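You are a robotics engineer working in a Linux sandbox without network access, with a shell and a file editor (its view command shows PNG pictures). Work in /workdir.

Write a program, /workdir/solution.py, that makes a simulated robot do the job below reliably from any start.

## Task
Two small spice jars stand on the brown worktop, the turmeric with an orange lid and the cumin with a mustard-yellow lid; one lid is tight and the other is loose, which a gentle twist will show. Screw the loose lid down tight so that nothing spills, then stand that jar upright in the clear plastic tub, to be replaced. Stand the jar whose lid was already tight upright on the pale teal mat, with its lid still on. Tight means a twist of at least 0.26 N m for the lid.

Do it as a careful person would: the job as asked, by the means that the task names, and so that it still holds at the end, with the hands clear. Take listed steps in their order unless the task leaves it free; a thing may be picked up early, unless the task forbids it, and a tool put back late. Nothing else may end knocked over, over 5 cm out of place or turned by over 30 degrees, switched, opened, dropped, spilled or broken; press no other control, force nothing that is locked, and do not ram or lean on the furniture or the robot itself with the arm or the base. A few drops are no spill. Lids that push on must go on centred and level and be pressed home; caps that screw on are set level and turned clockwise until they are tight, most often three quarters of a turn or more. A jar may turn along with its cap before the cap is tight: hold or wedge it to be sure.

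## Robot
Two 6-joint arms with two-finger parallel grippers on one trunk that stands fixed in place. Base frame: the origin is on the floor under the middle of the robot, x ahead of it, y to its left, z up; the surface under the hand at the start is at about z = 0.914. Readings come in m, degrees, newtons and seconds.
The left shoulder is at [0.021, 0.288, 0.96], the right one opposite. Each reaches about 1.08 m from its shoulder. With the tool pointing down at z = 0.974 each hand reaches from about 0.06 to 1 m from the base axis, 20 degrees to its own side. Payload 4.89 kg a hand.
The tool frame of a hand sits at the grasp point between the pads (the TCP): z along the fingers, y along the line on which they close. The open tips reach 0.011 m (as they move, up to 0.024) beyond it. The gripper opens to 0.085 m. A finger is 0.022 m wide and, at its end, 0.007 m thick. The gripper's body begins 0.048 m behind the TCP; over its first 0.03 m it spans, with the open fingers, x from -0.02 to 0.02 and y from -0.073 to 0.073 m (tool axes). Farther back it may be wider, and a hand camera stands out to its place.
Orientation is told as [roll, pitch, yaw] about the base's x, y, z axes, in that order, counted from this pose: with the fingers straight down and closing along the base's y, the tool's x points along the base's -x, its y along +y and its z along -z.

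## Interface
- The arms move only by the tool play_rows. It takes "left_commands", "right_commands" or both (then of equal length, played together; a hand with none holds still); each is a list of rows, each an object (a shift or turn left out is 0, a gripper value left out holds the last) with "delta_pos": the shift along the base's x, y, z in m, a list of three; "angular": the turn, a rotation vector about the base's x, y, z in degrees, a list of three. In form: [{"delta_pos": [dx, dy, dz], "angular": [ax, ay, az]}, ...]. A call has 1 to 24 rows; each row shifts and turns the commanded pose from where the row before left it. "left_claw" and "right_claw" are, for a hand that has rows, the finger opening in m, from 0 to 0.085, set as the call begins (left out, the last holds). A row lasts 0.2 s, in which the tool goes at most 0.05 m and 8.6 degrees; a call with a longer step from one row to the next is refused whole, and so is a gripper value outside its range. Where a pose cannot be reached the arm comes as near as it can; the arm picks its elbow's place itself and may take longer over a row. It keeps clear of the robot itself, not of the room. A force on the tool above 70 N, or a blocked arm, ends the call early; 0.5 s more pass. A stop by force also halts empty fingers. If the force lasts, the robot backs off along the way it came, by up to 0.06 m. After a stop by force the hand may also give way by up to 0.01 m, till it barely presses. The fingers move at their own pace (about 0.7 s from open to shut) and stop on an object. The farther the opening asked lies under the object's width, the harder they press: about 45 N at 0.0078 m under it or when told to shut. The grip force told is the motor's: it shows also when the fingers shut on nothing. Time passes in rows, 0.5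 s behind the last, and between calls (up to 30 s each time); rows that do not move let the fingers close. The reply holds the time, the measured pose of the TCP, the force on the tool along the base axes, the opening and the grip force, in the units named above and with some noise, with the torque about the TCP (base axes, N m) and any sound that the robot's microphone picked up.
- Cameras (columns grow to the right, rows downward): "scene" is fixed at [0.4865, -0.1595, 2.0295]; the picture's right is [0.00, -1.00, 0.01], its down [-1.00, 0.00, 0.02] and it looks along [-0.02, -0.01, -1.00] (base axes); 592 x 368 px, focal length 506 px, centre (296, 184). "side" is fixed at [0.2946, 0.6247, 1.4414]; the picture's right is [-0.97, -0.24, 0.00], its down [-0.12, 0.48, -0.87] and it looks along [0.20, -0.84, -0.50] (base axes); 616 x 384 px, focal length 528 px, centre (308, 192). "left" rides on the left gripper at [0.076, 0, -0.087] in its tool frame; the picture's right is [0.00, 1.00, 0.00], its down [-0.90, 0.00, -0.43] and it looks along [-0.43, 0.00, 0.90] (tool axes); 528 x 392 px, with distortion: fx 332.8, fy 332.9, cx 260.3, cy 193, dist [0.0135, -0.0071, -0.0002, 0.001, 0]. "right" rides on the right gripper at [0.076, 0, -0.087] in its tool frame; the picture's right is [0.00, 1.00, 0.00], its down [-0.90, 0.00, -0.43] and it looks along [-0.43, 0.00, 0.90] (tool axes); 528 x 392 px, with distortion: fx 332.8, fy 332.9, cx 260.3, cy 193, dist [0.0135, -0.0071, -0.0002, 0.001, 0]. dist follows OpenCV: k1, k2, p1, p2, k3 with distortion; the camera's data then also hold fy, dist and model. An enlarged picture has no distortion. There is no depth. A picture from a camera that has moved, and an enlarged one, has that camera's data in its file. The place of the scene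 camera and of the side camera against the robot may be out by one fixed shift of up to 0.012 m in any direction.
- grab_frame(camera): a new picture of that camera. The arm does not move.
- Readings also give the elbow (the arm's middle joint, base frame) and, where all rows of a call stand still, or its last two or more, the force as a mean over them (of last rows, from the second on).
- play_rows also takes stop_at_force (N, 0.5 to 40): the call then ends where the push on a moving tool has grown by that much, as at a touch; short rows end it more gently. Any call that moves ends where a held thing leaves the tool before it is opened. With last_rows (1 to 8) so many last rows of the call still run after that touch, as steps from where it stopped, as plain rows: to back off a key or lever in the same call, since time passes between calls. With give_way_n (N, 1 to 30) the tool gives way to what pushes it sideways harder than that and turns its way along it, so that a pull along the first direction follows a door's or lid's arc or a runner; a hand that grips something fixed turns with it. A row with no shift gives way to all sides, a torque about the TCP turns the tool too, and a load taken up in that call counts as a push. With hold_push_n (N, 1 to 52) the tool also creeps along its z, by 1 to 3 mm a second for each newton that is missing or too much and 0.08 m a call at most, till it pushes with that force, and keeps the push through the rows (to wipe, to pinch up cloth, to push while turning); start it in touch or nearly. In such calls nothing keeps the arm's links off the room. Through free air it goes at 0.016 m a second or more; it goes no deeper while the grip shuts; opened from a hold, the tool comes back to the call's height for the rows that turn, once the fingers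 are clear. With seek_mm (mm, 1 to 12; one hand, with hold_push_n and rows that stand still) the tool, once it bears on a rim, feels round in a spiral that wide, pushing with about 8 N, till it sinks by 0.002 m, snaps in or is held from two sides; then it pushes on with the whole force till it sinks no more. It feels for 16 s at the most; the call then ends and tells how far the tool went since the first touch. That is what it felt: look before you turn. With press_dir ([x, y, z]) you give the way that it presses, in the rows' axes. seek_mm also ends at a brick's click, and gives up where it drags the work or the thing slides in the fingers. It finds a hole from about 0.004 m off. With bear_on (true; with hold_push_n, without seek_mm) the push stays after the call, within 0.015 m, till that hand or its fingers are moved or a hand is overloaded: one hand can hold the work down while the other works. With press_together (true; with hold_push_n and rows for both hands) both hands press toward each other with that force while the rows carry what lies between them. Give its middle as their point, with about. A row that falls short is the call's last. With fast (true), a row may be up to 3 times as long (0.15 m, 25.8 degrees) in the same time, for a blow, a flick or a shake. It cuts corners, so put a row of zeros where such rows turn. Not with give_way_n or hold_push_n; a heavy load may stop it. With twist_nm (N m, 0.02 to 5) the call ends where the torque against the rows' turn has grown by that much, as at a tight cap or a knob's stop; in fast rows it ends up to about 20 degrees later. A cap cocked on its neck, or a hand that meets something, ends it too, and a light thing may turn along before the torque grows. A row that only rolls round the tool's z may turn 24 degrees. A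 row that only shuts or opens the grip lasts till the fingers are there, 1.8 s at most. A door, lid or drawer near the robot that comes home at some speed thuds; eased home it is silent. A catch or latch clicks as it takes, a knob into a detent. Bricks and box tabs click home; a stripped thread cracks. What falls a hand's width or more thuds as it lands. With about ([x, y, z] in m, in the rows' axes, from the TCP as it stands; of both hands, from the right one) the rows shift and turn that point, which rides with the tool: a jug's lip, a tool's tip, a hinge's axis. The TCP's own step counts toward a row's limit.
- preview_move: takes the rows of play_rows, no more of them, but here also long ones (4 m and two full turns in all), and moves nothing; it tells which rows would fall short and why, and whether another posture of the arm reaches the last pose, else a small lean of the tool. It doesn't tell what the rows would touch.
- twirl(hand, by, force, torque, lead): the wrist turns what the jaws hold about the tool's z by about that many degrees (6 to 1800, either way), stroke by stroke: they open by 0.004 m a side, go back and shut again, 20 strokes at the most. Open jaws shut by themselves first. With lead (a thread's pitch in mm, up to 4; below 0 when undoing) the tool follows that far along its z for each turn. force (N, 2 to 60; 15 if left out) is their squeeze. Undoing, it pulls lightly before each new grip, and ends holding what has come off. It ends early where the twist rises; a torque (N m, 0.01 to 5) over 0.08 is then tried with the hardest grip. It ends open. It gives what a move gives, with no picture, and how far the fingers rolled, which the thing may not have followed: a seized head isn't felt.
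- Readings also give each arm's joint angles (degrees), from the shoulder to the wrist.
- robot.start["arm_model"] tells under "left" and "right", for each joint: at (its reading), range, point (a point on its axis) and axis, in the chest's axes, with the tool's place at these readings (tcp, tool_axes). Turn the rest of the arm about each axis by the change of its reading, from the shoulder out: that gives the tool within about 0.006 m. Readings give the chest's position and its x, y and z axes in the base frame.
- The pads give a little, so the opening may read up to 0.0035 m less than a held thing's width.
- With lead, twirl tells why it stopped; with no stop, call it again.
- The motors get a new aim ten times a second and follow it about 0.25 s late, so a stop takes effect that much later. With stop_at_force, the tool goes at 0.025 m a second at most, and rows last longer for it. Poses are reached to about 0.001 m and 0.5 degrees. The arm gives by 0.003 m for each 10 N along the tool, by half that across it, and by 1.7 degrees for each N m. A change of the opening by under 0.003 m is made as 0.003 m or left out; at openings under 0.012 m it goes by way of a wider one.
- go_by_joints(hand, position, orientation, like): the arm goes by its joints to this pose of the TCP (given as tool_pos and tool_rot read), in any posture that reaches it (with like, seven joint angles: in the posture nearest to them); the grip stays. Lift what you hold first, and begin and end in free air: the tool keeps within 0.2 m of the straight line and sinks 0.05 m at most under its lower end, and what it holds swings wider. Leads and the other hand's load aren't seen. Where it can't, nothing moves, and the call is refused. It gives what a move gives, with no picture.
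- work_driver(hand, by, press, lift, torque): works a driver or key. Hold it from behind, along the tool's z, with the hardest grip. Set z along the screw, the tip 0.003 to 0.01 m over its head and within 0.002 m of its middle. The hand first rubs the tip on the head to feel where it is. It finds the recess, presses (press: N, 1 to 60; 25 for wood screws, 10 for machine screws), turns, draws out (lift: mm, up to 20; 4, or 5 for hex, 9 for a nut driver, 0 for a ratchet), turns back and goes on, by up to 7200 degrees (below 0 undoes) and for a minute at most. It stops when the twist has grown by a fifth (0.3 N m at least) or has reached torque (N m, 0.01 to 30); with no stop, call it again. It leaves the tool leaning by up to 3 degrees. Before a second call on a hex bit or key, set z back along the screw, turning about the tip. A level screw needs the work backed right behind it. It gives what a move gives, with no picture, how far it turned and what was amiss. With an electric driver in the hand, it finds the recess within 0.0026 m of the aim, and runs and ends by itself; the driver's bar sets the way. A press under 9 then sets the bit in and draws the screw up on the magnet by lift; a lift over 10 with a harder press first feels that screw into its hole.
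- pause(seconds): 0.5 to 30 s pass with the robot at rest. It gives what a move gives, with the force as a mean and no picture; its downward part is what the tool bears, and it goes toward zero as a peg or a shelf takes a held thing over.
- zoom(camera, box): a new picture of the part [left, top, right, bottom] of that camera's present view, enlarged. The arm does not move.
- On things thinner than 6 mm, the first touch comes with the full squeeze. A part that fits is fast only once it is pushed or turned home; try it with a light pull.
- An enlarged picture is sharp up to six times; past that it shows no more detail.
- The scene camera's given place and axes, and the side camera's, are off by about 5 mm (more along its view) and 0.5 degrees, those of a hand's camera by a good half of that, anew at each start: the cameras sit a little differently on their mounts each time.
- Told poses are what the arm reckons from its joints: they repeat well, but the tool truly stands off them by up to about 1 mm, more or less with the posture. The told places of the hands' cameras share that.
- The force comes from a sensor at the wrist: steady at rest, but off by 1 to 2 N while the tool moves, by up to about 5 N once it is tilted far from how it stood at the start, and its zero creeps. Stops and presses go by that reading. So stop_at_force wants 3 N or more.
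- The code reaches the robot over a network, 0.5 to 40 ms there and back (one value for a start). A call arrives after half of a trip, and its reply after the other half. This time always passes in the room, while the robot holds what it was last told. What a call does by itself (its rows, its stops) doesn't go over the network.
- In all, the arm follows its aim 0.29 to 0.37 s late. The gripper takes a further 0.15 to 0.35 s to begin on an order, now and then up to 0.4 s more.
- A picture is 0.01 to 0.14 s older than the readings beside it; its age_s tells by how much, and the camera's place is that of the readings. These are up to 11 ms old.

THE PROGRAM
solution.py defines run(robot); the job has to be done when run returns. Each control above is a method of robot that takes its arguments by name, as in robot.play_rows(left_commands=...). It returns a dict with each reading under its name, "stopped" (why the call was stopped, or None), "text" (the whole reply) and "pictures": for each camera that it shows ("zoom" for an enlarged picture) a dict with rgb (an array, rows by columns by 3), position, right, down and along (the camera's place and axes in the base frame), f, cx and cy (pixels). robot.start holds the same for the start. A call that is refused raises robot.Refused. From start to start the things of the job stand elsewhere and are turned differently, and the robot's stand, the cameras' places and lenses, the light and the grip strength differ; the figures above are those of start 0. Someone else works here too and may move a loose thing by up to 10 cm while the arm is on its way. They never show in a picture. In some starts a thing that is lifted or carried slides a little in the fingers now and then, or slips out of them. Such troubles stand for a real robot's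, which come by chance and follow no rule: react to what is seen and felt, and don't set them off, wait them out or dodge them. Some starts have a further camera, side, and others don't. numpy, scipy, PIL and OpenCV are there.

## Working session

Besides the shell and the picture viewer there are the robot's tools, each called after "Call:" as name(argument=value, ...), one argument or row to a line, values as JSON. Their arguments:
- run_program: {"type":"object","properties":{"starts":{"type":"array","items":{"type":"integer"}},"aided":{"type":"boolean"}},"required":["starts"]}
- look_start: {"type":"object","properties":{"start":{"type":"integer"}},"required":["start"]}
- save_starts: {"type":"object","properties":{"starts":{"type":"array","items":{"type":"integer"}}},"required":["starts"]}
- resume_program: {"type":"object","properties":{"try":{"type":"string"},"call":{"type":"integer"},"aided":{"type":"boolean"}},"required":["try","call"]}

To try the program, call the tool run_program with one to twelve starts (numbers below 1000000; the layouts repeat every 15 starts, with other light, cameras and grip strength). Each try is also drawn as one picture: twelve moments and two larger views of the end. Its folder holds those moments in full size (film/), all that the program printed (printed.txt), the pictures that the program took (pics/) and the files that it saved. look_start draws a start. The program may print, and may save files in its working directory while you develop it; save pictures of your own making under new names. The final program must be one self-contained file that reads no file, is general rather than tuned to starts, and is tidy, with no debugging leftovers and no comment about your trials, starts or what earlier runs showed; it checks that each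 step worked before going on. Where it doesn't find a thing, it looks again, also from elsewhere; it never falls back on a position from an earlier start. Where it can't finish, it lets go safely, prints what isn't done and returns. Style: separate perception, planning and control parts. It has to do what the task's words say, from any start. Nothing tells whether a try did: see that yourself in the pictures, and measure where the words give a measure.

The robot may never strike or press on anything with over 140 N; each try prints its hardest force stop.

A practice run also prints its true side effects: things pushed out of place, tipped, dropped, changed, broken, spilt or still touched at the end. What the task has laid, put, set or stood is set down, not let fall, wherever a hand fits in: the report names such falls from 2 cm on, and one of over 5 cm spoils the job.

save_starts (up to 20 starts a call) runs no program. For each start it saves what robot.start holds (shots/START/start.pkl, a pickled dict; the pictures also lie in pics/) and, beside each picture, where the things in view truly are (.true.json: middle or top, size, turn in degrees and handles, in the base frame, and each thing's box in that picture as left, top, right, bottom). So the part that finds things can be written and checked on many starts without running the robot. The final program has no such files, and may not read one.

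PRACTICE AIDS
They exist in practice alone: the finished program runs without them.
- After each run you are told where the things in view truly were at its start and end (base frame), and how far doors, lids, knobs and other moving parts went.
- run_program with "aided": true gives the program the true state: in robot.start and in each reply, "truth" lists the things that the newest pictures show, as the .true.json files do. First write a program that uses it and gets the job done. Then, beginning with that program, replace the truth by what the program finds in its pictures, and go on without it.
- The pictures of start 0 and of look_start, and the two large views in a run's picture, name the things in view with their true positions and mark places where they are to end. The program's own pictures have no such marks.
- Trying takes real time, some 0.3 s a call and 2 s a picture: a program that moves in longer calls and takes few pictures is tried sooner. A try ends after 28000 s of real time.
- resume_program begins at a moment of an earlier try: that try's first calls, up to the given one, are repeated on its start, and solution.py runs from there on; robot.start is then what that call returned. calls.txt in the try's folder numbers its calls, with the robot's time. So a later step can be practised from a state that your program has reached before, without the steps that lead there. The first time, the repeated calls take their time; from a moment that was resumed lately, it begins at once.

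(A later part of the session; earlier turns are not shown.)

Call:
run_program(
  starts=[105,106,107,108,109,110,111,112,113,114,115,116],
)

```text
start 105: the program ran to its end; ended at 215 s after 168 calls; force stops 0; side effects: none; picture: runs/017_start105/film.png
truly, at the start (base frame, m): spice jar middle [0.612, -0.015, 0.964], turned 102.0 degrees; notions tub top [0.49, -0.25, 0.918], turned -94.0 degrees; spice jar middle [0.538, 0.089, 0.964], turned -126.0 degrees; drying mat middle [0.68, -0.455, 0.917], turned -90.0 degrees; notions tub middle [0.49, -0.25, 0.939], turned -90.0 degrees; lid middle [0.538, 0.089, 1.008], turned -126.0 degrees; glass jar middle [0.65, -0.412, 1.012], turned -90.0 degrees; pitcher lid middle [0.721, -0.247, 1.171], turned -62.0 degrees; water pitcher middle [0.712, -0.231, 1.039], turned -62.0 degrees; microwave start button middle [0.622, 0.19, 1.444], slid to -0.0 (shut 0.0, open 0.002); lid middle [0.612, -0.015, 1.011], turned 102.0 degrees; microwave stop button middle [0.622, 0.234, 1.444], slid to -0.0 (shut 0.0, open 0.002); mixing bowl middle [0.805, -0.472, 1.074], turned -90.0 degrees; microwave time dial middle [0.613, 0.212, 1.574], turned to 0.0 degrees (shut 0.0, open 330.0); cooking pot middle [0.805, -0.472, 0.99], turned -90.0 degrees; corner cupboard drawer middle [0.621, -0.403, 0.766], slid to 0.0 (shut 0.0, open 0.38)
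truly, at the end (base frame, m): spice jar middle [0.488, -0.251, 0.968], turned 83.0 degrees; notions tub top [0.49, -0.25, 0.918], turned -94.0 degrees; spice jar middle [0.515, -0.389, 0.97], turned -121.0 degrees; drying mat middle [0.68, -0.455, 0.917], turned -90.0 degrees; lid middle [0.515, -0.389, 1.014], turned -121.0 degrees; lid middle [0.488, -0.251, 1.013], turned -178.0 degrees; pitcher lid middle [0.721, -0.247, 1.171], turned -62.0 degrees; glass jar middle [0.65, -0.412, 1.012], turned -90.0 degrees; notions tub middle [0.49, -0.25, 0.939], turned -90.0 degrees; water pitcher middle [0.712, -0.231, 1.039], turned -62.0 degrees; mixing bowl middle [0.805, -0.472, 1.074], turned -90.0 degrees; cooking pot middle [0.805, -0.472, 0.99], turned -90.0 degrees; tea towel middle [0.329, 0.363, 0.726], its own corners [[0.316, 0.467, 0.6], [0.321, 0.27, 0.592], [0.346, 0.264, 0.635], [0.345, 0.459, 0.631]], 9% lying open; coffee jug middle [0.821, -0.1, 1.02], turned 180.0 degrees; corner cupboard drawer middle [0.621, -0.403, 0.766], slid to 0.0 (shut 0.0, open 0.38); coffee machine lid middle [0.888, -0.099, 1.22], turned to -0.0 degrees (shut 0.0, open 100.0)
truly, parts that move: microwave start button slides from 0 (shut) to 2 (open) mm: -0 at the start, -0 to -0 on the way, -0 at the end; microwave stop button slides from 0 (shut) to 2 (open) mm: -0 at the start, -0 to -0 on the way, -0 at the end; microwave time dial turns from 0 (shut) to 330 (open) degrees: 0 at the start, 0 to 0 on the way, 0 at the end; corner cupboard drawer slides from 0 (shut) to 380 (open) mm: 0 at the start, 0 to 0 on the way, 0 at the end; coffee machine switch turns from -7 (shut) to 7 (open) degrees: -7 at the start, -7 to -7 on the way, -7 at the end; coffee machine lid turns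 from 0 (shut) to 100 (open) degrees: -0 at the start, -0 to -0 on the way, -0 at the end; pan cupboard drawer slides from 0 (shut) to 380 (open) mm: 0 at the start, 0 to 0 on the way, 0 at the end; front right burner knob turns from 0 (shut) to -180 (open) degrees: 0 at the start, 0 to 0 on the way, 0 at the end
The orange lid was loose; tightened to 0.43 N m.
Done: the orange jar stands in the tub, the yellow one on the mat.

start 106: the program ran to its end; ended at 203 s after 169 calls; force stops 0; side effects: none; picture: runs/017_start106/film.png
truly, at the start (base frame, m): spice jar middle [0.58, 0.05, 0.964], turned 15.0 degrees; notions tub top [0.54, -0.25, 0.918], turned -94.0 degrees; spice jar middle [0.512, 0.063, 0.964], turned -64.0 degrees; drying mat middle [0.73, -0.455, 0.917], turned -90.0 degrees; lid middle [0.512, 0.063, 1.008], turned -64.0 degrees; lid middle [0.58, 0.05, 1.011], turned 15.0 degrees; notions tub middle [0.54, -0.25, 0.939], turned -90.0 degrees; glass jar middle [0.7, -0.412, 1.012], turned -90.0 degrees; pitcher lid middle [0.771, -0.247, 1.171], turned -62.0 degrees; water pitcher middle [0.762, -0.231, 1.039], turned -62.0 degrees; mixing bowl middle [0.855, -0.472, 1.074], turned -90.0 degrees; coffee machine switch middle [0.815, -0.158, 0.932], turned to -7.0 degrees (shut -7.0, open 7.0); cooking pot middle [0.855, -0.472, 0.99], turned -90.0 degrees; front right burner knob middle [0.93, 0.215, 1.12], turned to 0.0 degrees (shut 0.0, open -180.0); corner cupboard drawer middle [0.671, -0.403, 0.766], slid to 0.0 (shut 0.0, open 0.38); coffee jug middle [0.871, -0.1, 1.02], turned 180.0 degrees
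truly, at the end (base frame, m): spice jar middle [0.54, -0.251, 0.968], turned -5.0 degrees; spice jar middle [0.561, -0.39, 0.97], turned -72.0 degrees; drying mat middle [0.73, -0.455, 0.917], turned -90.0 degrees; lid middle [0.561, -0.39, 1.014], turned -72.0 degrees; lid middle [0.54, -0.251, 1.013], turned 95.0 degrees; pitcher lid middle [0.771, -0.247, 1.171], turned -62.0 degrees; glass jar middle [0.7, -0.412, 1.012], turned -90.0 degrees; notions tub middle [0.54, -0.25, 0.939], turned -90.0 degrees; water pitcher middle [0.762, -0.231, 1.039], turned -62.0 degrees; mixing bowl middle [0.855, -0.472, 1.074], turned -90.0 degrees; coffee machine switch middle [0.815, -0.158, 0.932], turned to -7.0 degrees (shut -7.0, open 7.0); cooking pot middle [0.855, -0.472, 0.99], turned -90.0 degrees; tea towel middle [0.379, 0.363, 0.726], its own corners [[0.366, 0.467, 0.6], [0.371, 0.27, 0.592], [0.396, 0.264, 0.635], [0.395, 0.459, 0.631]], 9% lying open; coffee jug middle [0.871, -0.1, 1.02], turned 180.0 degrees; corner cupboard drawer middle [0.671, -0.403, 0.766], slid to 0.0 (shut 0.0, open 0.38); coffee machine lid middle [0.938, -0.1, 1.22], turned to -0.0 degrees (shut 0.0, open 100.0)
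truly, parts that move: coffee machine switch turns from -7 (shut) to 7 (open) degrees: -7 at the start, -7 to -7 on the way, -7 at the end; front right burner knob turns from 0 (shut) to -180 (open) degrees: 0 at the start, 0 to 0 on the way, 0 at the end; corner cupboard drawer slides from 0 (shut) to 380 (open) mm: 0 at the start, 0 to 0 on the way, 0 at the end; coffee machine lid turns from 0 (shut) to 100 (open) degrees: -0 at the start, -0 to -0 on the way, -0 at the end; pan cupboard drawer slides from 0 (shut) to 380 (open) mm: 0 at the start, 0 to 0 on the way, 0 at the end
The orange lid was loose; tightened to 0.41 N m.
Done: the orange jar stands in the tub, the yellow one on the mat.

start 107: the program ran to its end; ended at 238 s after 185 calls; force stops 0; side effects: none; picture: runs/017_start107/film.png
truly, at the start (base frame, m): spice jar middle [0.716, 0.055, 0.964], turned 124.0 degrees; notions tub top [0.54, -0.25, 0.918], turned -94.0 degrees; spice jar middle [0.497, -0.038, 0.964], turned 145.0 degrees; drying mat middle [0.73, -0.455, 0.917], turned -90.0 degrees; lid middle [0.497, -0.038, 1.008], turned 145.0 degrees; notions tub middle [0.54, -0.25, 0.939], turned -90.0 degrees; lid middle [0.716, 0.055, 1.011], turned 124.0 degrees; glass jar middle [0.7, -0.412, 1.012], turned -90.0 degrees; pitcher lid middle [0.771, -0.247, 1.171], turned -62.0 degrees; water pitcher middle [0.762, -0.231, 1.039], turned -62.0 degrees; mixing bowl middle [0.855, -0.472, 1.074], turned -90.0 degrees
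truly, at the end (base frame, m): spice jar middle [0.539, -0.25, 0.968], turned 86.0 degrees; spice jar middle [0.562, -0.391, 0.97], turned 146.0 degrees; drying mat middle [0.73, -0.455, 0.917], turned -90.0 degrees; lid middle [0.562, -0.391, 1.014], turned 146.0 degrees; lid middle [0.539, -0.25, 1.013], turned -175.0 degrees; pitcher lid middle [0.771, -0.247, 1.171], turned -62.0 degrees; glass jar middle [0.7, -0.412, 1.012], turned -90.0 degrees; notions tub middle [0.54, -0.25, 0.939], turned -90.0 degrees; water pitcher middle [0.762, -0.231, 1.039], turned -62.0 degrees; mixing bowl middle [0.855, -0.472, 1.074], turned -90.0 degrees; coffee machine switch middle [0.815, -0.158, 0.932], turned to -7.0 degrees (shut -7.0, open 7.0); cooking pot middle [0.855, -0.472, 0.99], turned -90.0 degrees; tea towel middle [0.379, 0.363, 0.726], its own corners [[0.366, 0.467, 0.6], [0.371, 0.27, 0.592], [0.396, 0.264, 0.635], [0.395, 0.459, 0.631]], 9% lying open; coffee jug middle [0.871, -0.1, 1.02], turned 180.0 degrees; corner cupboard drawer middle [0.671, -0.403, 0.766], slid to 0.0 (shut 0.0, open 0.38); coffee machine lid middle [0.938, -0.099, 1.22], turned to -0.0 degrees (shut 0.0, open 100.0)
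truly, parts that move: coffee machine switch turns from -7 (shut) to 7 (open) degrees: -7 at the start, -7 to -7 on the way, -7 at the end; coffee machine lid turns from 0 (shut) to 100 (open) degrees: -0 at the start, -0 to -0 on the way, -0 at the end; corner cupboard drawer slides from 0 (shut) to 380 (open) mm: 0 at the start, 0 to 0 on the way, 0 at the end; pan cupboard drawer slides from 0 (shut) to 380 (open) mm: 0 at the start, 0 to 0 on the way, 0 at the end
The orange lid was loose; tightened to 0.40 N m.
Done: the orange jar stands in the tub, the yellow one on the mat.

start 108: the program ran to its end; ended at 197 s after 163 calls; force stops 0; side effects: none; picture: runs/017_start108/film.png
truly, at the start (base frame, m): spice jar middle [0.455, -0.013, 0.964], turned -176.0 degrees; notions tub top [0.49, -0.25, 0.918], turned -94.0 degrees; spice jar middle [0.473, 0.112, 0.964], turned -166.0 degrees; drying mat middle [0.68, -0.455, 0.917], turned -90.0 degrees; lid middle [0.473, 0.112, 1.008], turned -166.0 degrees; lid middle [0.455, -0.013, 1.011], turned -176.0 degrees; pitcher lid middle [0.721, -0.247, 1.171], turned -62.0 degrees; notions tub middle [0.49, -0.25, 0.939], turned -90.0 degrees; water pitcher middle [0.712, -0.231, 1.039], turned -62.0 degrees; glass jar middle [0.65, -0.412, 1.012], turned -90.0 degrees; mixing bowl middle [0.805, -0.472, 1.074], turned -90.0 degrees; coffee machine switch middle [0.765, -0.158, 0.932], turned to -7.0 degrees (shut -7.0, open 7.0); cooking pot middle [0.805, -0.472, 0.99], turned -90.0 degrees; coffee jug middle [0.821, -0.1, 1.02], turned 180.0 degrees
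truly, at the end (base frame, m): spice jar middle [0.49, -0.249, 0.968], turned 165.0 degrees; notions tub top [0.49, -0.25, 0.918], turned -94.0 degrees; spice jar middle [0.51, -0.39, 0.97], turned -146.0 degrees; drying mat middle [0.68, -0.455, 0.917], turned -90.0 degrees; lid middle [0.51, -0.39, 1.014], turned -146.0 degrees; lid middle [0.49, -0.249, 1.013], turned -96.0 degrees; pitcher lid middle [0.721, -0.247, 1.171], turned -62.0 degrees; glass jar middle [0.65, -0.412, 1.012], turned -90.0 degrees; notions tub middle [0.49, -0.25, 0.939], turned -90.0 degrees; water pitcher middle [0.712, -0.231, 1.039], turned -62.0 degrees; mixing bowl middle [0.805, -0.472, 1.074], turned -90.0 degrees; coffee machine switch middle [0.765, -0.158, 0.932], turned to -7.0 degrees (shut -7.0, open 7.0); cooking pot middle [0.805, -0.472, 0.99], turned -90.0 degrees; tea towel middle [0.329, 0.363, 0.726], its own corners [[0.316, 0.467, 0.6], [0.321, 0.27, 0.592], [0.346, 0.264, 0.635], [0.345, 0.459, 0.631]], 9% lying open; coffee jug middle [0.821, -0.1, 1.02], turned 180.0 degrees; corner cupboard drawer middle [0.621, -0.403, 0.766], slid to 0.0 (shut 0.0, open 0.38)
truly, parts that move: coffee machine switch turns from -7 (shut) to 7 (open) degrees: -7 at the start, -7 to -7 on the way, -7 at the end; coffee machine lid turns from 0 (shut) to 100 (open) degrees: -0 at the start, -0 to -0 on the way, -0 at the end; corner cupboard drawer slides from 0 (shut) to 380 (open) mm: 0 at the start, 0 to 0 on the way, 0 at the end; pan cupboard drawer slides from 0 (shut) to 380 (open) mm: 0 at the start, 0 to 0 on the way, 0 at the end
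The orange lid was loose; tightened to 0.41 N m.
Done: the orange jar stands in the tub, the yellow one on the mat.

start 109: the program ran to its end; ended at 195 s after 154 calls; force stops 0; side effects: none; picture: runs/017_start109/film.png
truly, at the start (base frame, m): spice jar middle [0.626, -0.02, 0.964], turned 165.0 degrees; notions tub top [0.59, -0.25, 0.918], turned -94.0 degrees; spice jar middle [0.709, -0.03, 0.964], turned 115.0 degrees; drying mat middle [0.78, -0.455, 0.917], turned -90.0 degrees; lid middle [0.626, -0.02, 1.011], turned 165.0 degrees; lid middle [0.709, -0.03, 1.008], turned 115.0 degrees; notions tub middle [0.59, -0.25, 0.939], turned -90.0 degrees; microwave start button middle [0.722, 0.19, 1.444], slid to -0.0 (shut 0.0, open 0.002); pitcher lid middle [0.821, -0.247, 1.171], turned -62.0 degrees; microwave stop button middle [0.722, 0.234, 1.444], slid to -0.0 (shut 0.0, open 0.002); glass jar middle [0.75, -0.412, 1.012], turned -90.0 degrees; water pitcher middle [0.812, -0.231, 1.039], turned -62.0 degrees
truly, at the end (base frame, m): spice jar middle [0.588, -0.25, 0.968], turned 146.0 degrees; spice jar middle [0.61, -0.39, 0.97], turned 115.0 degrees; drying mat middle [0.78, -0.455, 0.917], turned -90.0 degrees; lid middle [0.61, -0.39, 1.014], turned 115.0 degrees; lid middle [0.588, -0.25, 1.013], turned -116.0 degrees; pitcher lid middle [0.821, -0.247, 1.171], turned -62.0 degrees; glass jar middle [0.75, -0.412, 1.012], turned -90.0 degrees; notions tub middle [0.59, -0.25, 0.939], turned -90.0 degrees; water pitcher middle [0.812, -0.231, 1.039], turned -62.0 degrees; mixing bowl middle [0.905, -0.472, 1.074], turned -90.0 degrees; coffee machine switch middle [0.865, -0.158, 0.932], turned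 to -7.0 degrees (shut -7.0, open 7.0); cooking pot middle [0.905, -0.472, 0.99], turned -90.0 degrees; tea towel middle [0.429, 0.363, 0.726], its own corners [[0.416, 0.467, 0.6], [0.421, 0.27, 0.592], [0.446, 0.264, 0.635], [0.445, 0.459, 0.631]], 9% lying open; coffee jug middle [0.921, -0.1, 1.02], turned 180.0 degrees; corner cupboard drawer middle [0.721, -0.403, 0.766], slid to 0.0 (shut 0.0, open 0.38); coffee machine lid middle [0.988, -0.099, 1.22], turned to -0.0 degrees (shut 0.0, open 100.0)
truly, parts that move: microwave start button slides from 0 (shut) to 2 (open) mm: -0 at the start, -0 to -0 on the way, -0 at the end; microwave stop button slides from 0 (shut) to 2 (open) mm: -0 at the start, -0 to -0 on the way, -0 at the end; coffee machine switch turns from -7 (shut) to 7 (open) degrees: -7 at the start, -7 to -7 on the way, -7 at the end; coffee machine lid turns from 0 (shut) to 100 (open) degrees: -0 at the start, -0 to -0 on the way, -0 at the end; corner cupboard drawer slides from 0 (shut) to 380 (open) mm: 0 at the start, 0 to 0 on the way, 0 at the end; pan cupboard drawer slides from 0 (shut) to 380 (open) mm: 0 at the start, 0 to 0 on the way, 0 at the end
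The orange lid was loose; tightened to 0.42 N m.
Done: the orange jar stands in the tub, the yellow one on the mat.

start 110: the program ran to its end; ended at 214 s after 171 calls; force stops 0; side effects: none; picture: runs/017_start110/film.png
truly, at the start (base frame, m): spice jar middle [0.682, 0.029, 0.964], turned 56.0 degrees; notions tub top [0.59, -0.25, 0.918], turned -94.0 degrees; spice jar middle [0.596, 0.053, 0.964], turned -144.0 degrees; drying mat middle [0.78, -0.455, 0.917], turned -90.0 degrees; lid middle [0.596, 0.053, 1.008], turned -144.0 degrees; notions tub middle [0.59, -0.25, 0.939], turned -90.0 degrees; lid middle [0.682, 0.029, 1.011], turned 56.0 degrees; microwave start button middle [0.722, 0.189, 1.444], slid to -0.0 (shut 0.0, open 0.002); glass jar middle [0.75, -0.412, 1.012], turned -90.0 degrees; microwave stop button middle [0.722, 0.233, 1.444], slid to -0.0 (shut 0.0, open 0.002); pitcher lid middle [0.821, -0.247, 1.171], turned -62.0 degrees; water pitcher middle [0.812, -0.231, 1.039], turned -62.0 degrees; microwave time dial middle [0.713, 0.211, 1.574], turned to 0.0 degrees (shut 0.0, open 330.0)
truly, at the end (base frame, m): spice jar middle [0.59, -0.25, 0.968], turned 36.0 degrees; notions tub top [0.59, -0.25, 0.918], turned -94.0 degrees; spice jar middle [0.612, -0.389, 0.97], turned -141.0 degrees; drying mat middle [0.78, -0.455, 0.917], turned -90.0 degrees; lid middle [0.612, -0.389, 1.014], turned -141.0 degrees; lid middle [0.59, -0.25, 1.013], turned 134.0 degrees; pitcher lid middle [0.821, -0.247, 1.171], turned -62.0 degrees; glass jar middle [0.75, -0.412, 1.012], turned -90.0 degrees; notions tub middle [0.59, -0.25, 0.939], turned -90.0 degrees; water pitcher middle [0.812, -0.231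, 1.039], turned -62.0 degrees; mixing bowl middle [0.905, -0.472, 1.074], turned -90.0 degrees; cooking pot middle [0.905, -0.472, 0.99], turned -90.0 degrees; tea towel middle [0.429, 0.363, 0.726], its own corners [[0.416, 0.467, 0.6], [0.421, 0.27, 0.592], [0.446, 0.264, 0.635], [0.445, 0.459, 0.631]], 9% lying open; coffee jug middle [0.921, -0.1, 1.02], turned 180.0 degrees; corner cupboard drawer middle [0.721, -0.403, 0.766], slid to 0.0 (shut 0.0, open 0.38); coffee machine lid middle [0.988, -0.1, 1.22], turned to -0.0 degrees (shut 0.0, open 100.0)
truly, parts that move: microwave start button slides from 0 (shut) to 2 (open) mm: -0 at the start, -0 to -0 on the way, -0 at the end; microwave stop button slides from 0 (shut) to 2 (open) mm: -0 at the start, -0 to -0 on the way, -0 at the end; microwave time dial turns from 0 (shut) to 330 (open) degrees: 0 at the start, 0 to 0 on the way, 0 at the end; coffee machine switch turns from -7 (shut) to 7 (open) degrees: -7 at the start, -7 to -7 on the way, -7 at the end; coffee machine lid turns from 0 (shut) to 100 (open) degrees: -0 at the start, -0 to -0 on the way, -0 at the end; corner cupboard drawer slides from 0 (shut) to 380 (open) mm: 0 at the start, 0 to 0 on the way, 0 at the end; pan cupboard drawer slides from 0 (shut) to 380 (open) mm: 0 at the start, 0 to 0 on the way, 0 at the end; front right burner knob turns from 0 (shut) to -180 (open) degrees: 0 at the start, 0 to 0 on the way, 0 at the end
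The orange lid was loose; tightened to 0.45 N m.
Done: the orange jar stands in the tub, the yellow one on the mat.

start 111: the program ran to its end; ended at 186 s after 158 calls; force stops 0; side effects: none; picture: runs/017_start111/film.png
truly, at the start (base frame, m): spice jar middle [0.51, -0.036, 0.964], turned 5.0 degrees; notions tub top [0.54, -0.3, 0.918], turned -94.0 degrees; spice jar middle [0.621, -0.046, 0.964], turned 10.0 degrees; drying mat middle [0.73, -0.505, 0.917], turned -90.0 degrees; lid middle [0.51, -0.036, 1.011], turned 5.0 degrees; lid middle [0.621, -0.046, 1.008], turned 10.0 degrees; glass jar middle [0.7, -0.462, 1.012], turned -90.0 degrees; pitcher lid middle [0.771, -0.297, 1.171], turned -62.0 degrees; notions tub middle [0.54, -0.3, 0.939], turned -90.0 degrees; microwave start button middle [0.672, 0.14, 1.444], slid to -0.0 (shut 0.0, open 0.002); microwave stop button middle [0.672, 0.184, 1.444], slid to -0.0 (shut 0.0, open 0.002); water pitcher middle [0.762, -0.281, 1.039], turned -62.0 degrees; mixing bowl middle [0.855, -0.522, 1.074], turned -90.0 degrees
truly, at the end (base frame, m): spice jar middle [0.538, -0.299, 0.968], turned -14.0 degrees; notions tub top [0.54, -0.3, 0.918], turned -94.0 degrees; spice jar middle [0.563, -0.438, 0.97], turned 10.0 degrees; drying mat middle [0.73, -0.505, 0.917], turned -90.0 degrees; lid middle [0.538, -0.299, 1.013], turned 86.0 degrees; lid middle [0.563, -0.438, 1.014], turned 10.0 degrees; pitcher lid middle [0.771, -0.297, 1.171], turned -62.0 degrees; notions tub middle [0.54, -0.3, 0.939], turned -90.0 degrees; water pitcher middle [0.762, -0.281, 1.039], turned -62.0 degrees; glass jar middle [0.7, -0.462, 1.012], turned -90.0 degrees; coffee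 machine switch middle [0.815, -0.208, 0.932], turned to -7.0 degrees (shut -7.0, open 7.0); mixing bowl middle [0.855, -0.522, 1.074], turned -90.0 degrees; tea towel middle [0.379, 0.313, 0.726], its own corners [[0.366, 0.417, 0.6], [0.371, 0.22, 0.592], [0.396, 0.214, 0.635], [0.395, 0.409, 0.631]], 9% lying open; coffee jug middle [0.871, -0.15, 1.02], turned 180.0 degrees; cooking pot middle [0.855, -0.522, 0.99], turned -90.0 degrees; coffee machine lid middle [0.938, -0.149, 1.22], turned to -0.0 degrees (shut 0.0, open 100.0)
truly, parts that move: microwave start button slides from 0 (shut) to 2 (open) mm: -0 at the start, -0 to -0 on the way, -0 at the end; microwave stop button slides from 0 (shut) to 2 (open) mm: -0 at the start, -0 to -0 on the way, -0 at the end; coffee machine switch turns from -7 (shut) to 7 (open) degrees: -7 at the start, -7 to -7 on the way, -7 at the end; coffee machine lid turns from 0 (shut) to 100 (open) degrees: -0 at the start, -0 to -0 on the way, -0 at the end; microwave time dial turns from 0 (shut) to 330 (open) degrees: 0 at the start, 0 to 0 on the way, 0 at the end; pan cupboard drawer slides from 0 (shut) to 380 (open) mm: 0 at the start, 0 to 0 on the way, 0 at the end; corner cupboard drawer slides from 0 (shut) to 380 (open) mm: 0 at the start, 0 to 0 on the way, 0 at the end
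The orange lid was loose; tightened to 0.42 N m.
Done: the orange jar stands in the tub, the yellow one on the mat.

start 112: the program ran to its end; ended at 212 s after 168 calls; force stops 0; side effects: none; picture: runs/017_start112/film.png
truly, at the start (base frame, m): spice jar middle [0.574, 0.089, 0.964], turned 115.0 degrees; notions tub top [0.54, -0.25, 0.918], turned -94.0 degrees; spice jar middle [0.666, 0.056, 0.964], turned 170.0 degrees; drying mat middle [0.73, -0.455, 0.917], turned -90.0 degrees; lid middle [0.574, 0.089, 1.011], turned 115.0 degrees; lid middle [0.666, 0.056, 1.008], turned 170.0 degrees; notions tub middle [0.54, -0.25, 0.939], turned -90.0 degrees; pitcher lid middle [0.771, -0.247, 1.171], turned -62.0 degrees; glass jar middle [0.7, -0.412, 1.012], turned -90.0 degrees; water pitcher middle [0.762, -0.231, 1.039], turned -62.0 degrees
truly, at the end (base frame, m): spice jar middle [0.539, -0.25, 0.968], turned 88.0 degrees; spice jar middle [0.561, -0.391, 0.97], turned 141.0 degrees; drying mat middle [0.73, -0.455, 0.917], turned -90.0 degrees; lid middle [0.561, -0.391, 1.014], turned 141.0 degrees; lid middle [0.539, -0.25, 1.013], turned -172.0 degrees; pitcher lid middle [0.771, -0.247, 1.171], turned -62.0 degrees; glass jar middle [0.7, -0.412, 1.012], turned -90.0 degrees; notions tub middle [0.54, -0.25, 0.939], turned -90.0 degrees; water pitcher middle [0.762, -0.231, 1.039], turned -62.0 degrees; mixing bowl middle [0.855, -0.472, 1.074], turned -90.0 degrees; cooking pot middle [0.855, -0.472, 0.99], turned -90.0 degrees; coffee machine switch middle [0.815, -0.158, 0.932], turned to -7.0 degrees (shut -7.0, open 7.0); tea towel middle [0.379, 0.363, 0.726], its own corners [[0.366, 0.467,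 0.6], [0.371, 0.27, 0.592], [0.396, 0.264, 0.635], [0.395, 0.459, 0.631]], 9% lying open; coffee jug middle [0.871, -0.1, 1.02], turned 180.0 degrees; corner cupboard drawer middle [0.671, -0.403, 0.766], slid to 0.0 (shut 0.0, open 0.38); coffee machine lid middle [0.938, -0.099, 1.22], turned to -0.0 degrees (shut 0.0, open 100.0)
truly, parts that move: coffee machine switch turns from -7 (shut) to 7 (open) degrees: -7 at the start, -7 to -7 on the way, -7 at the end; coffee machine lid turns from 0 (shut) to 100 (open) degrees: -0 at the start, -0 to -0 on the way, -0 at the end; corner cupboard drawer slides from 0 (shut) to 380 (open) mm: 0 at the start, 0 to 0 on the way, 0 at the end; pan cupboard drawer slides from 0 (shut) to 380 (open) mm: 0 at the start, 0 to 0 on the way, 0 at the end
The orange lid was loose; tightened to 0.41 N m.
Done: the orange jar stands in the tub, the yellow one on the mat.

start 113: the program ran to its end; ended at 208 s after 163 calls; force stops 0; side effects: none; picture: runs/017_start113/film.png
truly, at the start (base frame, m): spice jar middle [0.7, -0.022, 0.964], turned 11.0 degrees; notions tub top [0.54, -0.25, 0.918], turned -94.0 degrees; spice jar middle [0.54, 0.023, 0.964], turned 42.0 degrees; drying mat middle [0.73, -0.455, 0.917], turned -90.0 degrees; pitcher lid middle [0.771, -0.247, 1.171], turned -62.0 degrees; glass jar middle [0.7, -0.412, 1.012], turned -90.0 degrees; lid middle [0.54, 0.023, 1.008], turned 42.0 degrees; water pitcher middle [0.762, -0.231, 1.039], turned -62.0 degrees; notions tub middle [0.54, -0.25, 0.939], turned -90.0 degrees; mixing bowl middle [0.855, -0.472, 1.074], turned -90.0 degrees; microwave start button middle [0.672, 0.189, 1.444], slid to -0.0 (shut 0.0,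 open 0.002); cooking pot middle [0.855, -0.472, 0.99], turned -90.0 degrees; microwave stop button middle [0.672, 0.233, 1.444], slid to -0.0 (shut 0.0, open 0.002); lid middle [0.7, -0.022, 1.011], turned 11.0 degrees; coffee machine switch middle [0.815, -0.158, 0.932], turned to -7.0 degrees (shut -7.0, open 7.0)
truly, at the end (base frame, m): spice jar middle [0.539, -0.25, 0.968], turned -8.0 degrees; notions tub top [0.54, -0.25, 0.918], turned -94.0 degrees; spice jar middle [0.562, -0.391, 0.97], turned 42.0 degrees; drying mat middle [0.73, -0.455, 0.917], turned -90.0 degrees; lid middle [0.562, -0.391, 1.014], turned 42.0 degrees; lid middle [0.539, -0.25, 1.013], turned 93.0 degrees; pitcher lid middle [0.771, -0.247, 1.171], turned -62.0 degrees; glass jar middle [0.7, -0.412, 1.012], turned -90.0 degrees; notions tub middle [0.54, -0.25, 0.939], turned -90.0 degrees; water pitcher middle [0.762, -0.231, 1.039], turned -62.0 degrees; mixing bowl middle [0.855, -0.472, 1.074], turned -90.0 degrees; coffee machine switch middle [0.815, -0.158, 0.932], turned to -7.0 degrees (shut -7.0, open 7.0); cooking pot middle [0.855, -0.472, 0.99], turned -90.0 degrees; tea towel middle [0.379, 0.363, 0.726], its own corners [[0.366, 0.467, 0.6], [0.371, 0.27, 0.592], [0.396, 0.264, 0.635], [0.395, 0.459, 0.631]], 9% lying open; coffee jug middle [0.871, -0.1, 1.02], turned 180.0 degrees; corner cupboard drawer middle [0.671, -0.403, 0.766], slid to 0.0 (shut 0.0, open 0.38)
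truly, parts that move: microwave start button slides from 0 (shut) to 2 (open) mm: -0 at the start, -0 to -0 on the way, -0 at the end; microwave stop button slides from 0 (shut) to 2 (open) mm: -0 at the start, -0 to -0 on the way, -0 at the end; coffee machine switch turns from -7 (shut) to 7 (open) degrees: -7 at the start, -7 to -7 on the way, -7 at the end; coffee machine lid turns from 0 (shut) to 100 (open) degrees: -0 at the start, -0 to -0 on the way, -0 at the end; corner cupboard drawer slides from 0 (shut) to 380 (open) mm: 0 at the start, 0 to 0 on the way, 0 at the end; pan cupboard drawer slides from 0 (shut) to 380 (open) mm: 0 at the start, 0 to 0 on the way, 0 at the end; front right burner knob turns from 0 (shut) to -180 (open) degrees: 0 at the start, 0 to 0 on the way, 0 at the end
The orange lid was loose; tightened to 0.40 N m.
Done: the orange jar stands in the tub, the yellow one on the mat.

start 114: the program ran to its end; ended at 230 s after 182 calls; force stops 0; side effects: none; picture: runs/017_start114/film.png
truly, at the start (base frame, m): spice jar middle [0.64, 0.001, 0.964], turned 79.0 degrees; notions tub top [0.49, -0.25, 0.918], turned -94.0 degrees; spice jar middle [0.516, 0.001, 0.964], turned 170.0 degrees; drying mat middle [0.68, -0.455, 0.917], turned -90.0 degrees; lid middle [0.516, 0.001, 1.008], turned 170.0 degrees; pitcher lid middle [0.721, -0.247, 1.171], turned -62.0 degrees; notions tub middle [0.49, -0.25, 0.939], turned -90.0 degrees; glass jar middle [0.65, -0.412, 1.012], turned -90.0 degrees; lid middle [0.64, 0.001, 1.011], turned 79.0 degrees; microwave start button middle [0.622, 0.19, 1.444], slid to -0.0 (shut 0.0, open 0.002); water pitcher middle [0.712, -0.231, 1.039], turned -62.0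 degrees; mixing bowl middle [0.805, -0.472, 1.074], turned -90.0 degrees
truly, at the end (base frame, m): spice jar middle [0.487, -0.25, 0.968], turned 36.0 degrees; notions tub top [0.49, -0.25, 0.918], turned -94.0 degrees; spice jar middle [0.509, -0.39, 0.97], turned 166.0 degrees; drying mat middle [0.68, -0.455, 0.917], turned -90.0 degrees; lid middle [0.509, -0.39, 1.014], turned 166.0 degrees; lid middle [0.487, -0.25, 1.013], turned 134.0 degrees; pitcher lid middle [0.721, -0.247, 1.171], turned -62.0 degrees; glass jar middle [0.65, -0.412, 1.012], turned -90.0 degrees; notions tub middle [0.49, -0.25, 0.939], turned -90.0 degrees; water pitcher middle [0.712, -0.231, 1.039], turned -62.0 degrees; mixing bowl middle [0.805, -0.472, 1.074], turned -90.0 degrees; cooking pot middle [0.805, -0.472, 0.99], turned -90.0 degrees; coffee machine switch middle [0.765, -0.158, 0.932], turned to -7.0 degrees (shut -7.0, open 7.0); tea towel middle [0.329, 0.363, 0.726], its own corners [[0.316, 0.467, 0.6], [0.321, 0.27, 0.592], [0.346, 0.264, 0.635], [0.345, 0.459, 0.631]], 9% lying open; coffee jug middle [0.821, -0.1, 1.02], turned 180.0 degrees; corner cupboard drawer middle [0.621, -0.403, 0.766], slid to 0.0 (shut 0.0, open 0.38)
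truly, parts that move: microwave start button slides from 0 (shut) to 2 (open) mm: -0 at the start, -0 to -0 on the way, -0 at the end; coffee machine switch turns from -7 (shut) to 7 (open) degrees: -7 at the start, -7 to -7 on the way, -7 at the end; coffee machine lid turns from 0 (shut) to 100 (open) degrees: -0 at the start, -0 to -0 on the way, -0 at the end; corner cupboard drawer slides from 0 (shut) to 380 (open) mm: 0 at the start, 0 to 0 on the way, 0 at the end; pan cupboard drawer slides from 0 (shut) to 380 (open) mm: 0 at the start, 0 to 0 on the way, 0 at the end
The orange jar slid by 10 mm.
The orange lid was loose; tightened to 0.42 N m.
The yellow jar slid by 6 mm.
Done: the orange jar stands in the tub, the yellow one on the mat.

start 115: the program ran to its end; ended at 232 s after 166 calls; force stops 0; side effects: none; picture: runs/017_start115/film.png
truly, at the start (base frame, m): spice jar middle [0.692, -0.07, 0.964], turned -159.0 degrees; notions tub top [0.54, -0.3, 0.918], turned -94.0 degrees; spice jar middle [0.627, 0.011, 0.964], turned -114.0 degrees; drying mat middle [0.73, -0.505, 0.917], turned -90.0 degrees; lid middle [0.627, 0.011, 1.008], turned -114.0 degrees; lid middle [0.692, -0.07, 1.011], turned -159.0 degrees; notions tub middle [0.54, -0.3, 0.939], turned -90.0 degrees; microwave start button middle [0.672, 0.14, 1.444], slid to -0.0 (shut 0.0, open 0.002); pitcher lid middle [0.771, -0.297, 1.171], turned -62.0 degrees; glass jar middle [0.7, -0.462, 1.012], turned -90.0 degrees; water pitcher middle [0.762, -0.281, 1.039], turned -62.0 degrees
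truly, at the end (base frame, m): spice jar middle [0.538, -0.299, 0.968], turned -180.0 degrees; notions tub top [0.54, -0.3, 0.918], turned -94.0 degrees; spice jar middle [0.563, -0.438, 0.97], turned -100.0 degrees; drying mat middle [0.73, -0.505, 0.917], turned -90.0 degrees; lid middle [0.538, -0.299, 1.013], turned -80.0 degrees; lid middle [0.563, -0.438, 1.014], turned -100.0 degrees; pitcher lid middle [0.771, -0.297, 1.171], turned -62.0 degrees; notions tub middle [0.54, -0.3, 0.939], turned -90.0 degrees; water pitcher middle [0.762, -0.281, 1.039], turned -62.0 degrees; glass jar middle [0.7, -0.462, 1.012], turned -90.0 degrees; coffee machine switch middle [0.815, -0.208, 0.932], turned to -7.0 degrees (shut -7.0, open 7.0); mixing bowl middle [0.855, -0.522, 1.074], turned -90.0 degrees; tea towel middle [0.379, 0.313, 0.726], its own corners [[0.366, 0.417, 0.6], [0.371, 0.22, 0.592], [0.396, 0.214, 0.635], [0.395, 0.409, 0.631]], 9% lying open; coffee jug middle [0.871, -0.15, 1.02], turned 180.0 degrees; cooking pot middle [0.855, -0.522, 0.99], turned -90.0 degrees; coffee machine lid middle [0.938, -0.149, 1.22], turned to -0.0 degrees (shut 0.0, open 100.0)
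truly, parts that move: microwave start button slides from 0 (shut) to 2 (open) mm: -0 at the start, -0 to -0 on the way, -0 at the end; coffee machine switch turns from -7 (shut) to 7 (open) degrees: -7 at the start, -7 to -7 on the way, -7 at the end; coffee machine lid turns from 0 (shut) to 100 (open) degrees: -0 at the start, -0 to -0 on the way, -0 at the end; front right burner knob turns from 0 (shut) to -180 (open) degrees: 0 at the start, 0 to 0 on the way, 0 at the end; microwave time dial turns from 0 (shut) to 330 (open) degrees: 0 at the start, 0 to 0 on the way, 0 at the end; pan cupboard drawer slides from 0 (shut) to 380 (open) mm: 0 at the start, 0 to 0 on the way, 0 at the end; corner cupboard drawer slides from 0 (shut) to 380 (open) mm: 0 at the start, 0 to 0 on the way, 0 at the end
The orange lid was loose; tightened to 0.41 N m.
Done: the orange jar stands in the tub, the yellow one on the mat.

start 116: the program ran to its end; ended at 209 s after 164 calls; force stops 0; side effects: none; picture: runs/017_start116/film.png
truly, at the start (base frame, m): spice jar middle [0.577, -0.087, 0.964], turned 50.0 degrees; notions tub top [0.59, -0.3, 0.918], turned -94.0 degrees; spice jar middle [0.675, -0.076, 0.964], turned 101.0 degrees; drying mat middle [0.78, -0.505, 0.917], turned -90.0 degrees; lid middle [0.577, -0.087, 1.011], turned 50.0 degrees; notions tub middle [0.59, -0.3, 0.939], turned -90.0 degrees; lid middle [0.675, -0.076, 1.008], turned 101.0 degrees; glass jar middle [0.75, -0.462, 1.012], turned -90.0 degrees; pitcher lid middle [0.821, -0.297, 1.171], turned -62.0 degrees; water pitcher middle [0.812, -0.281, 1.039], turned -62.0 degrees; microwave start button middle [0.722, 0.14, 1.444], slid to -0.0 (shut 0.0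, open 0.002)
truly, at the end (base frame, m): spice jar middle [0.589, -0.301, 0.968], turned 4.0 degrees; notions tub top [0.59, -0.3, 0.918], turned -94.0 degrees; spice jar middle [0.615, -0.441, 0.97], turned 102.0 degrees; drying mat middle [0.78, -0.505, 0.917], turned -90.0 degrees; lid middle [0.589, -0.301, 1.013], turned 104.0 degrees; lid middle [0.615, -0.441, 1.014], turned 102.0 degrees; pitcher lid middle [0.821, -0.297, 1.171], turned -62.0 degrees; notions tub middle [0.59, -0.3, 0.939], turned -90.0 degrees; water pitcher middle [0.812, -0.281, 1.039], turned -62.0 degrees; glass jar middle [0.75, -0.462, 1.012], turned -90.0 degrees; coffee machine switch middle [0.865, -0.208, 0.932], turned to -7.0 degrees (shut -7.0, open 7.0); mixing bowl middle [0.905, -0.522, 1.074], turned -90.0 degrees; tea towel middle [0.429, 0.313, 0.726], its own corners [[0.416, 0.417, 0.6], [0.421, 0.22, 0.592], [0.446, 0.214, 0.635], [0.445, 0.409, 0.631]], 9% lying open; coffee jug middle [0.921, -0.15, 1.02], turned 180.0 degrees; cooking pot middle [0.905, -0.522, 0.99], turned -90.0 degrees; coffee machine lid middle [0.988, -0.149, 1.22], turned to -0.0 degrees (shut 0.0, open 100.0)
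truly, parts that move: microwave start button slides from 0 (shut) to 2 (open) mm: -0 at the start, -0 to -0 on the way, -0 at the end; coffee machine switch turns from -7 (shut) to 7 (open) degrees: -7 at the start, -7 to -7 on the way, -7 at the end; coffee machine lid turns from 0 (shut) to 100 (open) degrees: -0 at the start, -0 to -0 on the way, -0 at the end; microwave stop button slides from 0 (shut) to 2 (open) mm: -0 at the start, -0 to -0 on the way, -0 at the end; front right burner knob turns from 0 (shut) to -180 (open) degrees: 0 at the start, 0 to 0 on the way, 0 at the end; pan cupboard drawer slides from 0 (shut) to 380 (open) mm: 0 at the start, 0 to 0 on the way, 0 at the end; corner cupboard drawer slides from 0 (shut) to 380 (open) mm: 0 at the start, 0 to 0 on the way, 0 at the end
The orange jar slid by 15 mm.
The orange lid was loose; tightened to 0.41 N m.
Done: the orange jar stands in the tub, the yellow one on the mat.
```

```bash
cd /workdir; python - <<'E'
import glob,numpy as np
from PIL import Image, ImageDraw
ds=sorted(glob.glob('runs/017_start*'))
W=Image.new('RGB',(4*330,3*250))
for i,d in enumerate(ds):
    f=sorted(glob.glob(d+'/pics/*_right.png'))[-1]
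    im=Image.open(f).convert('RGB').resize((330,245)); ImageDraw.Draw(im).text((3,3),d[-3:],fill=(255,255,0))
    W.paste(im,(i%4*330,i//4*250))
W.save('/tmp/ends.png')
E
```

```text
(no output)
```

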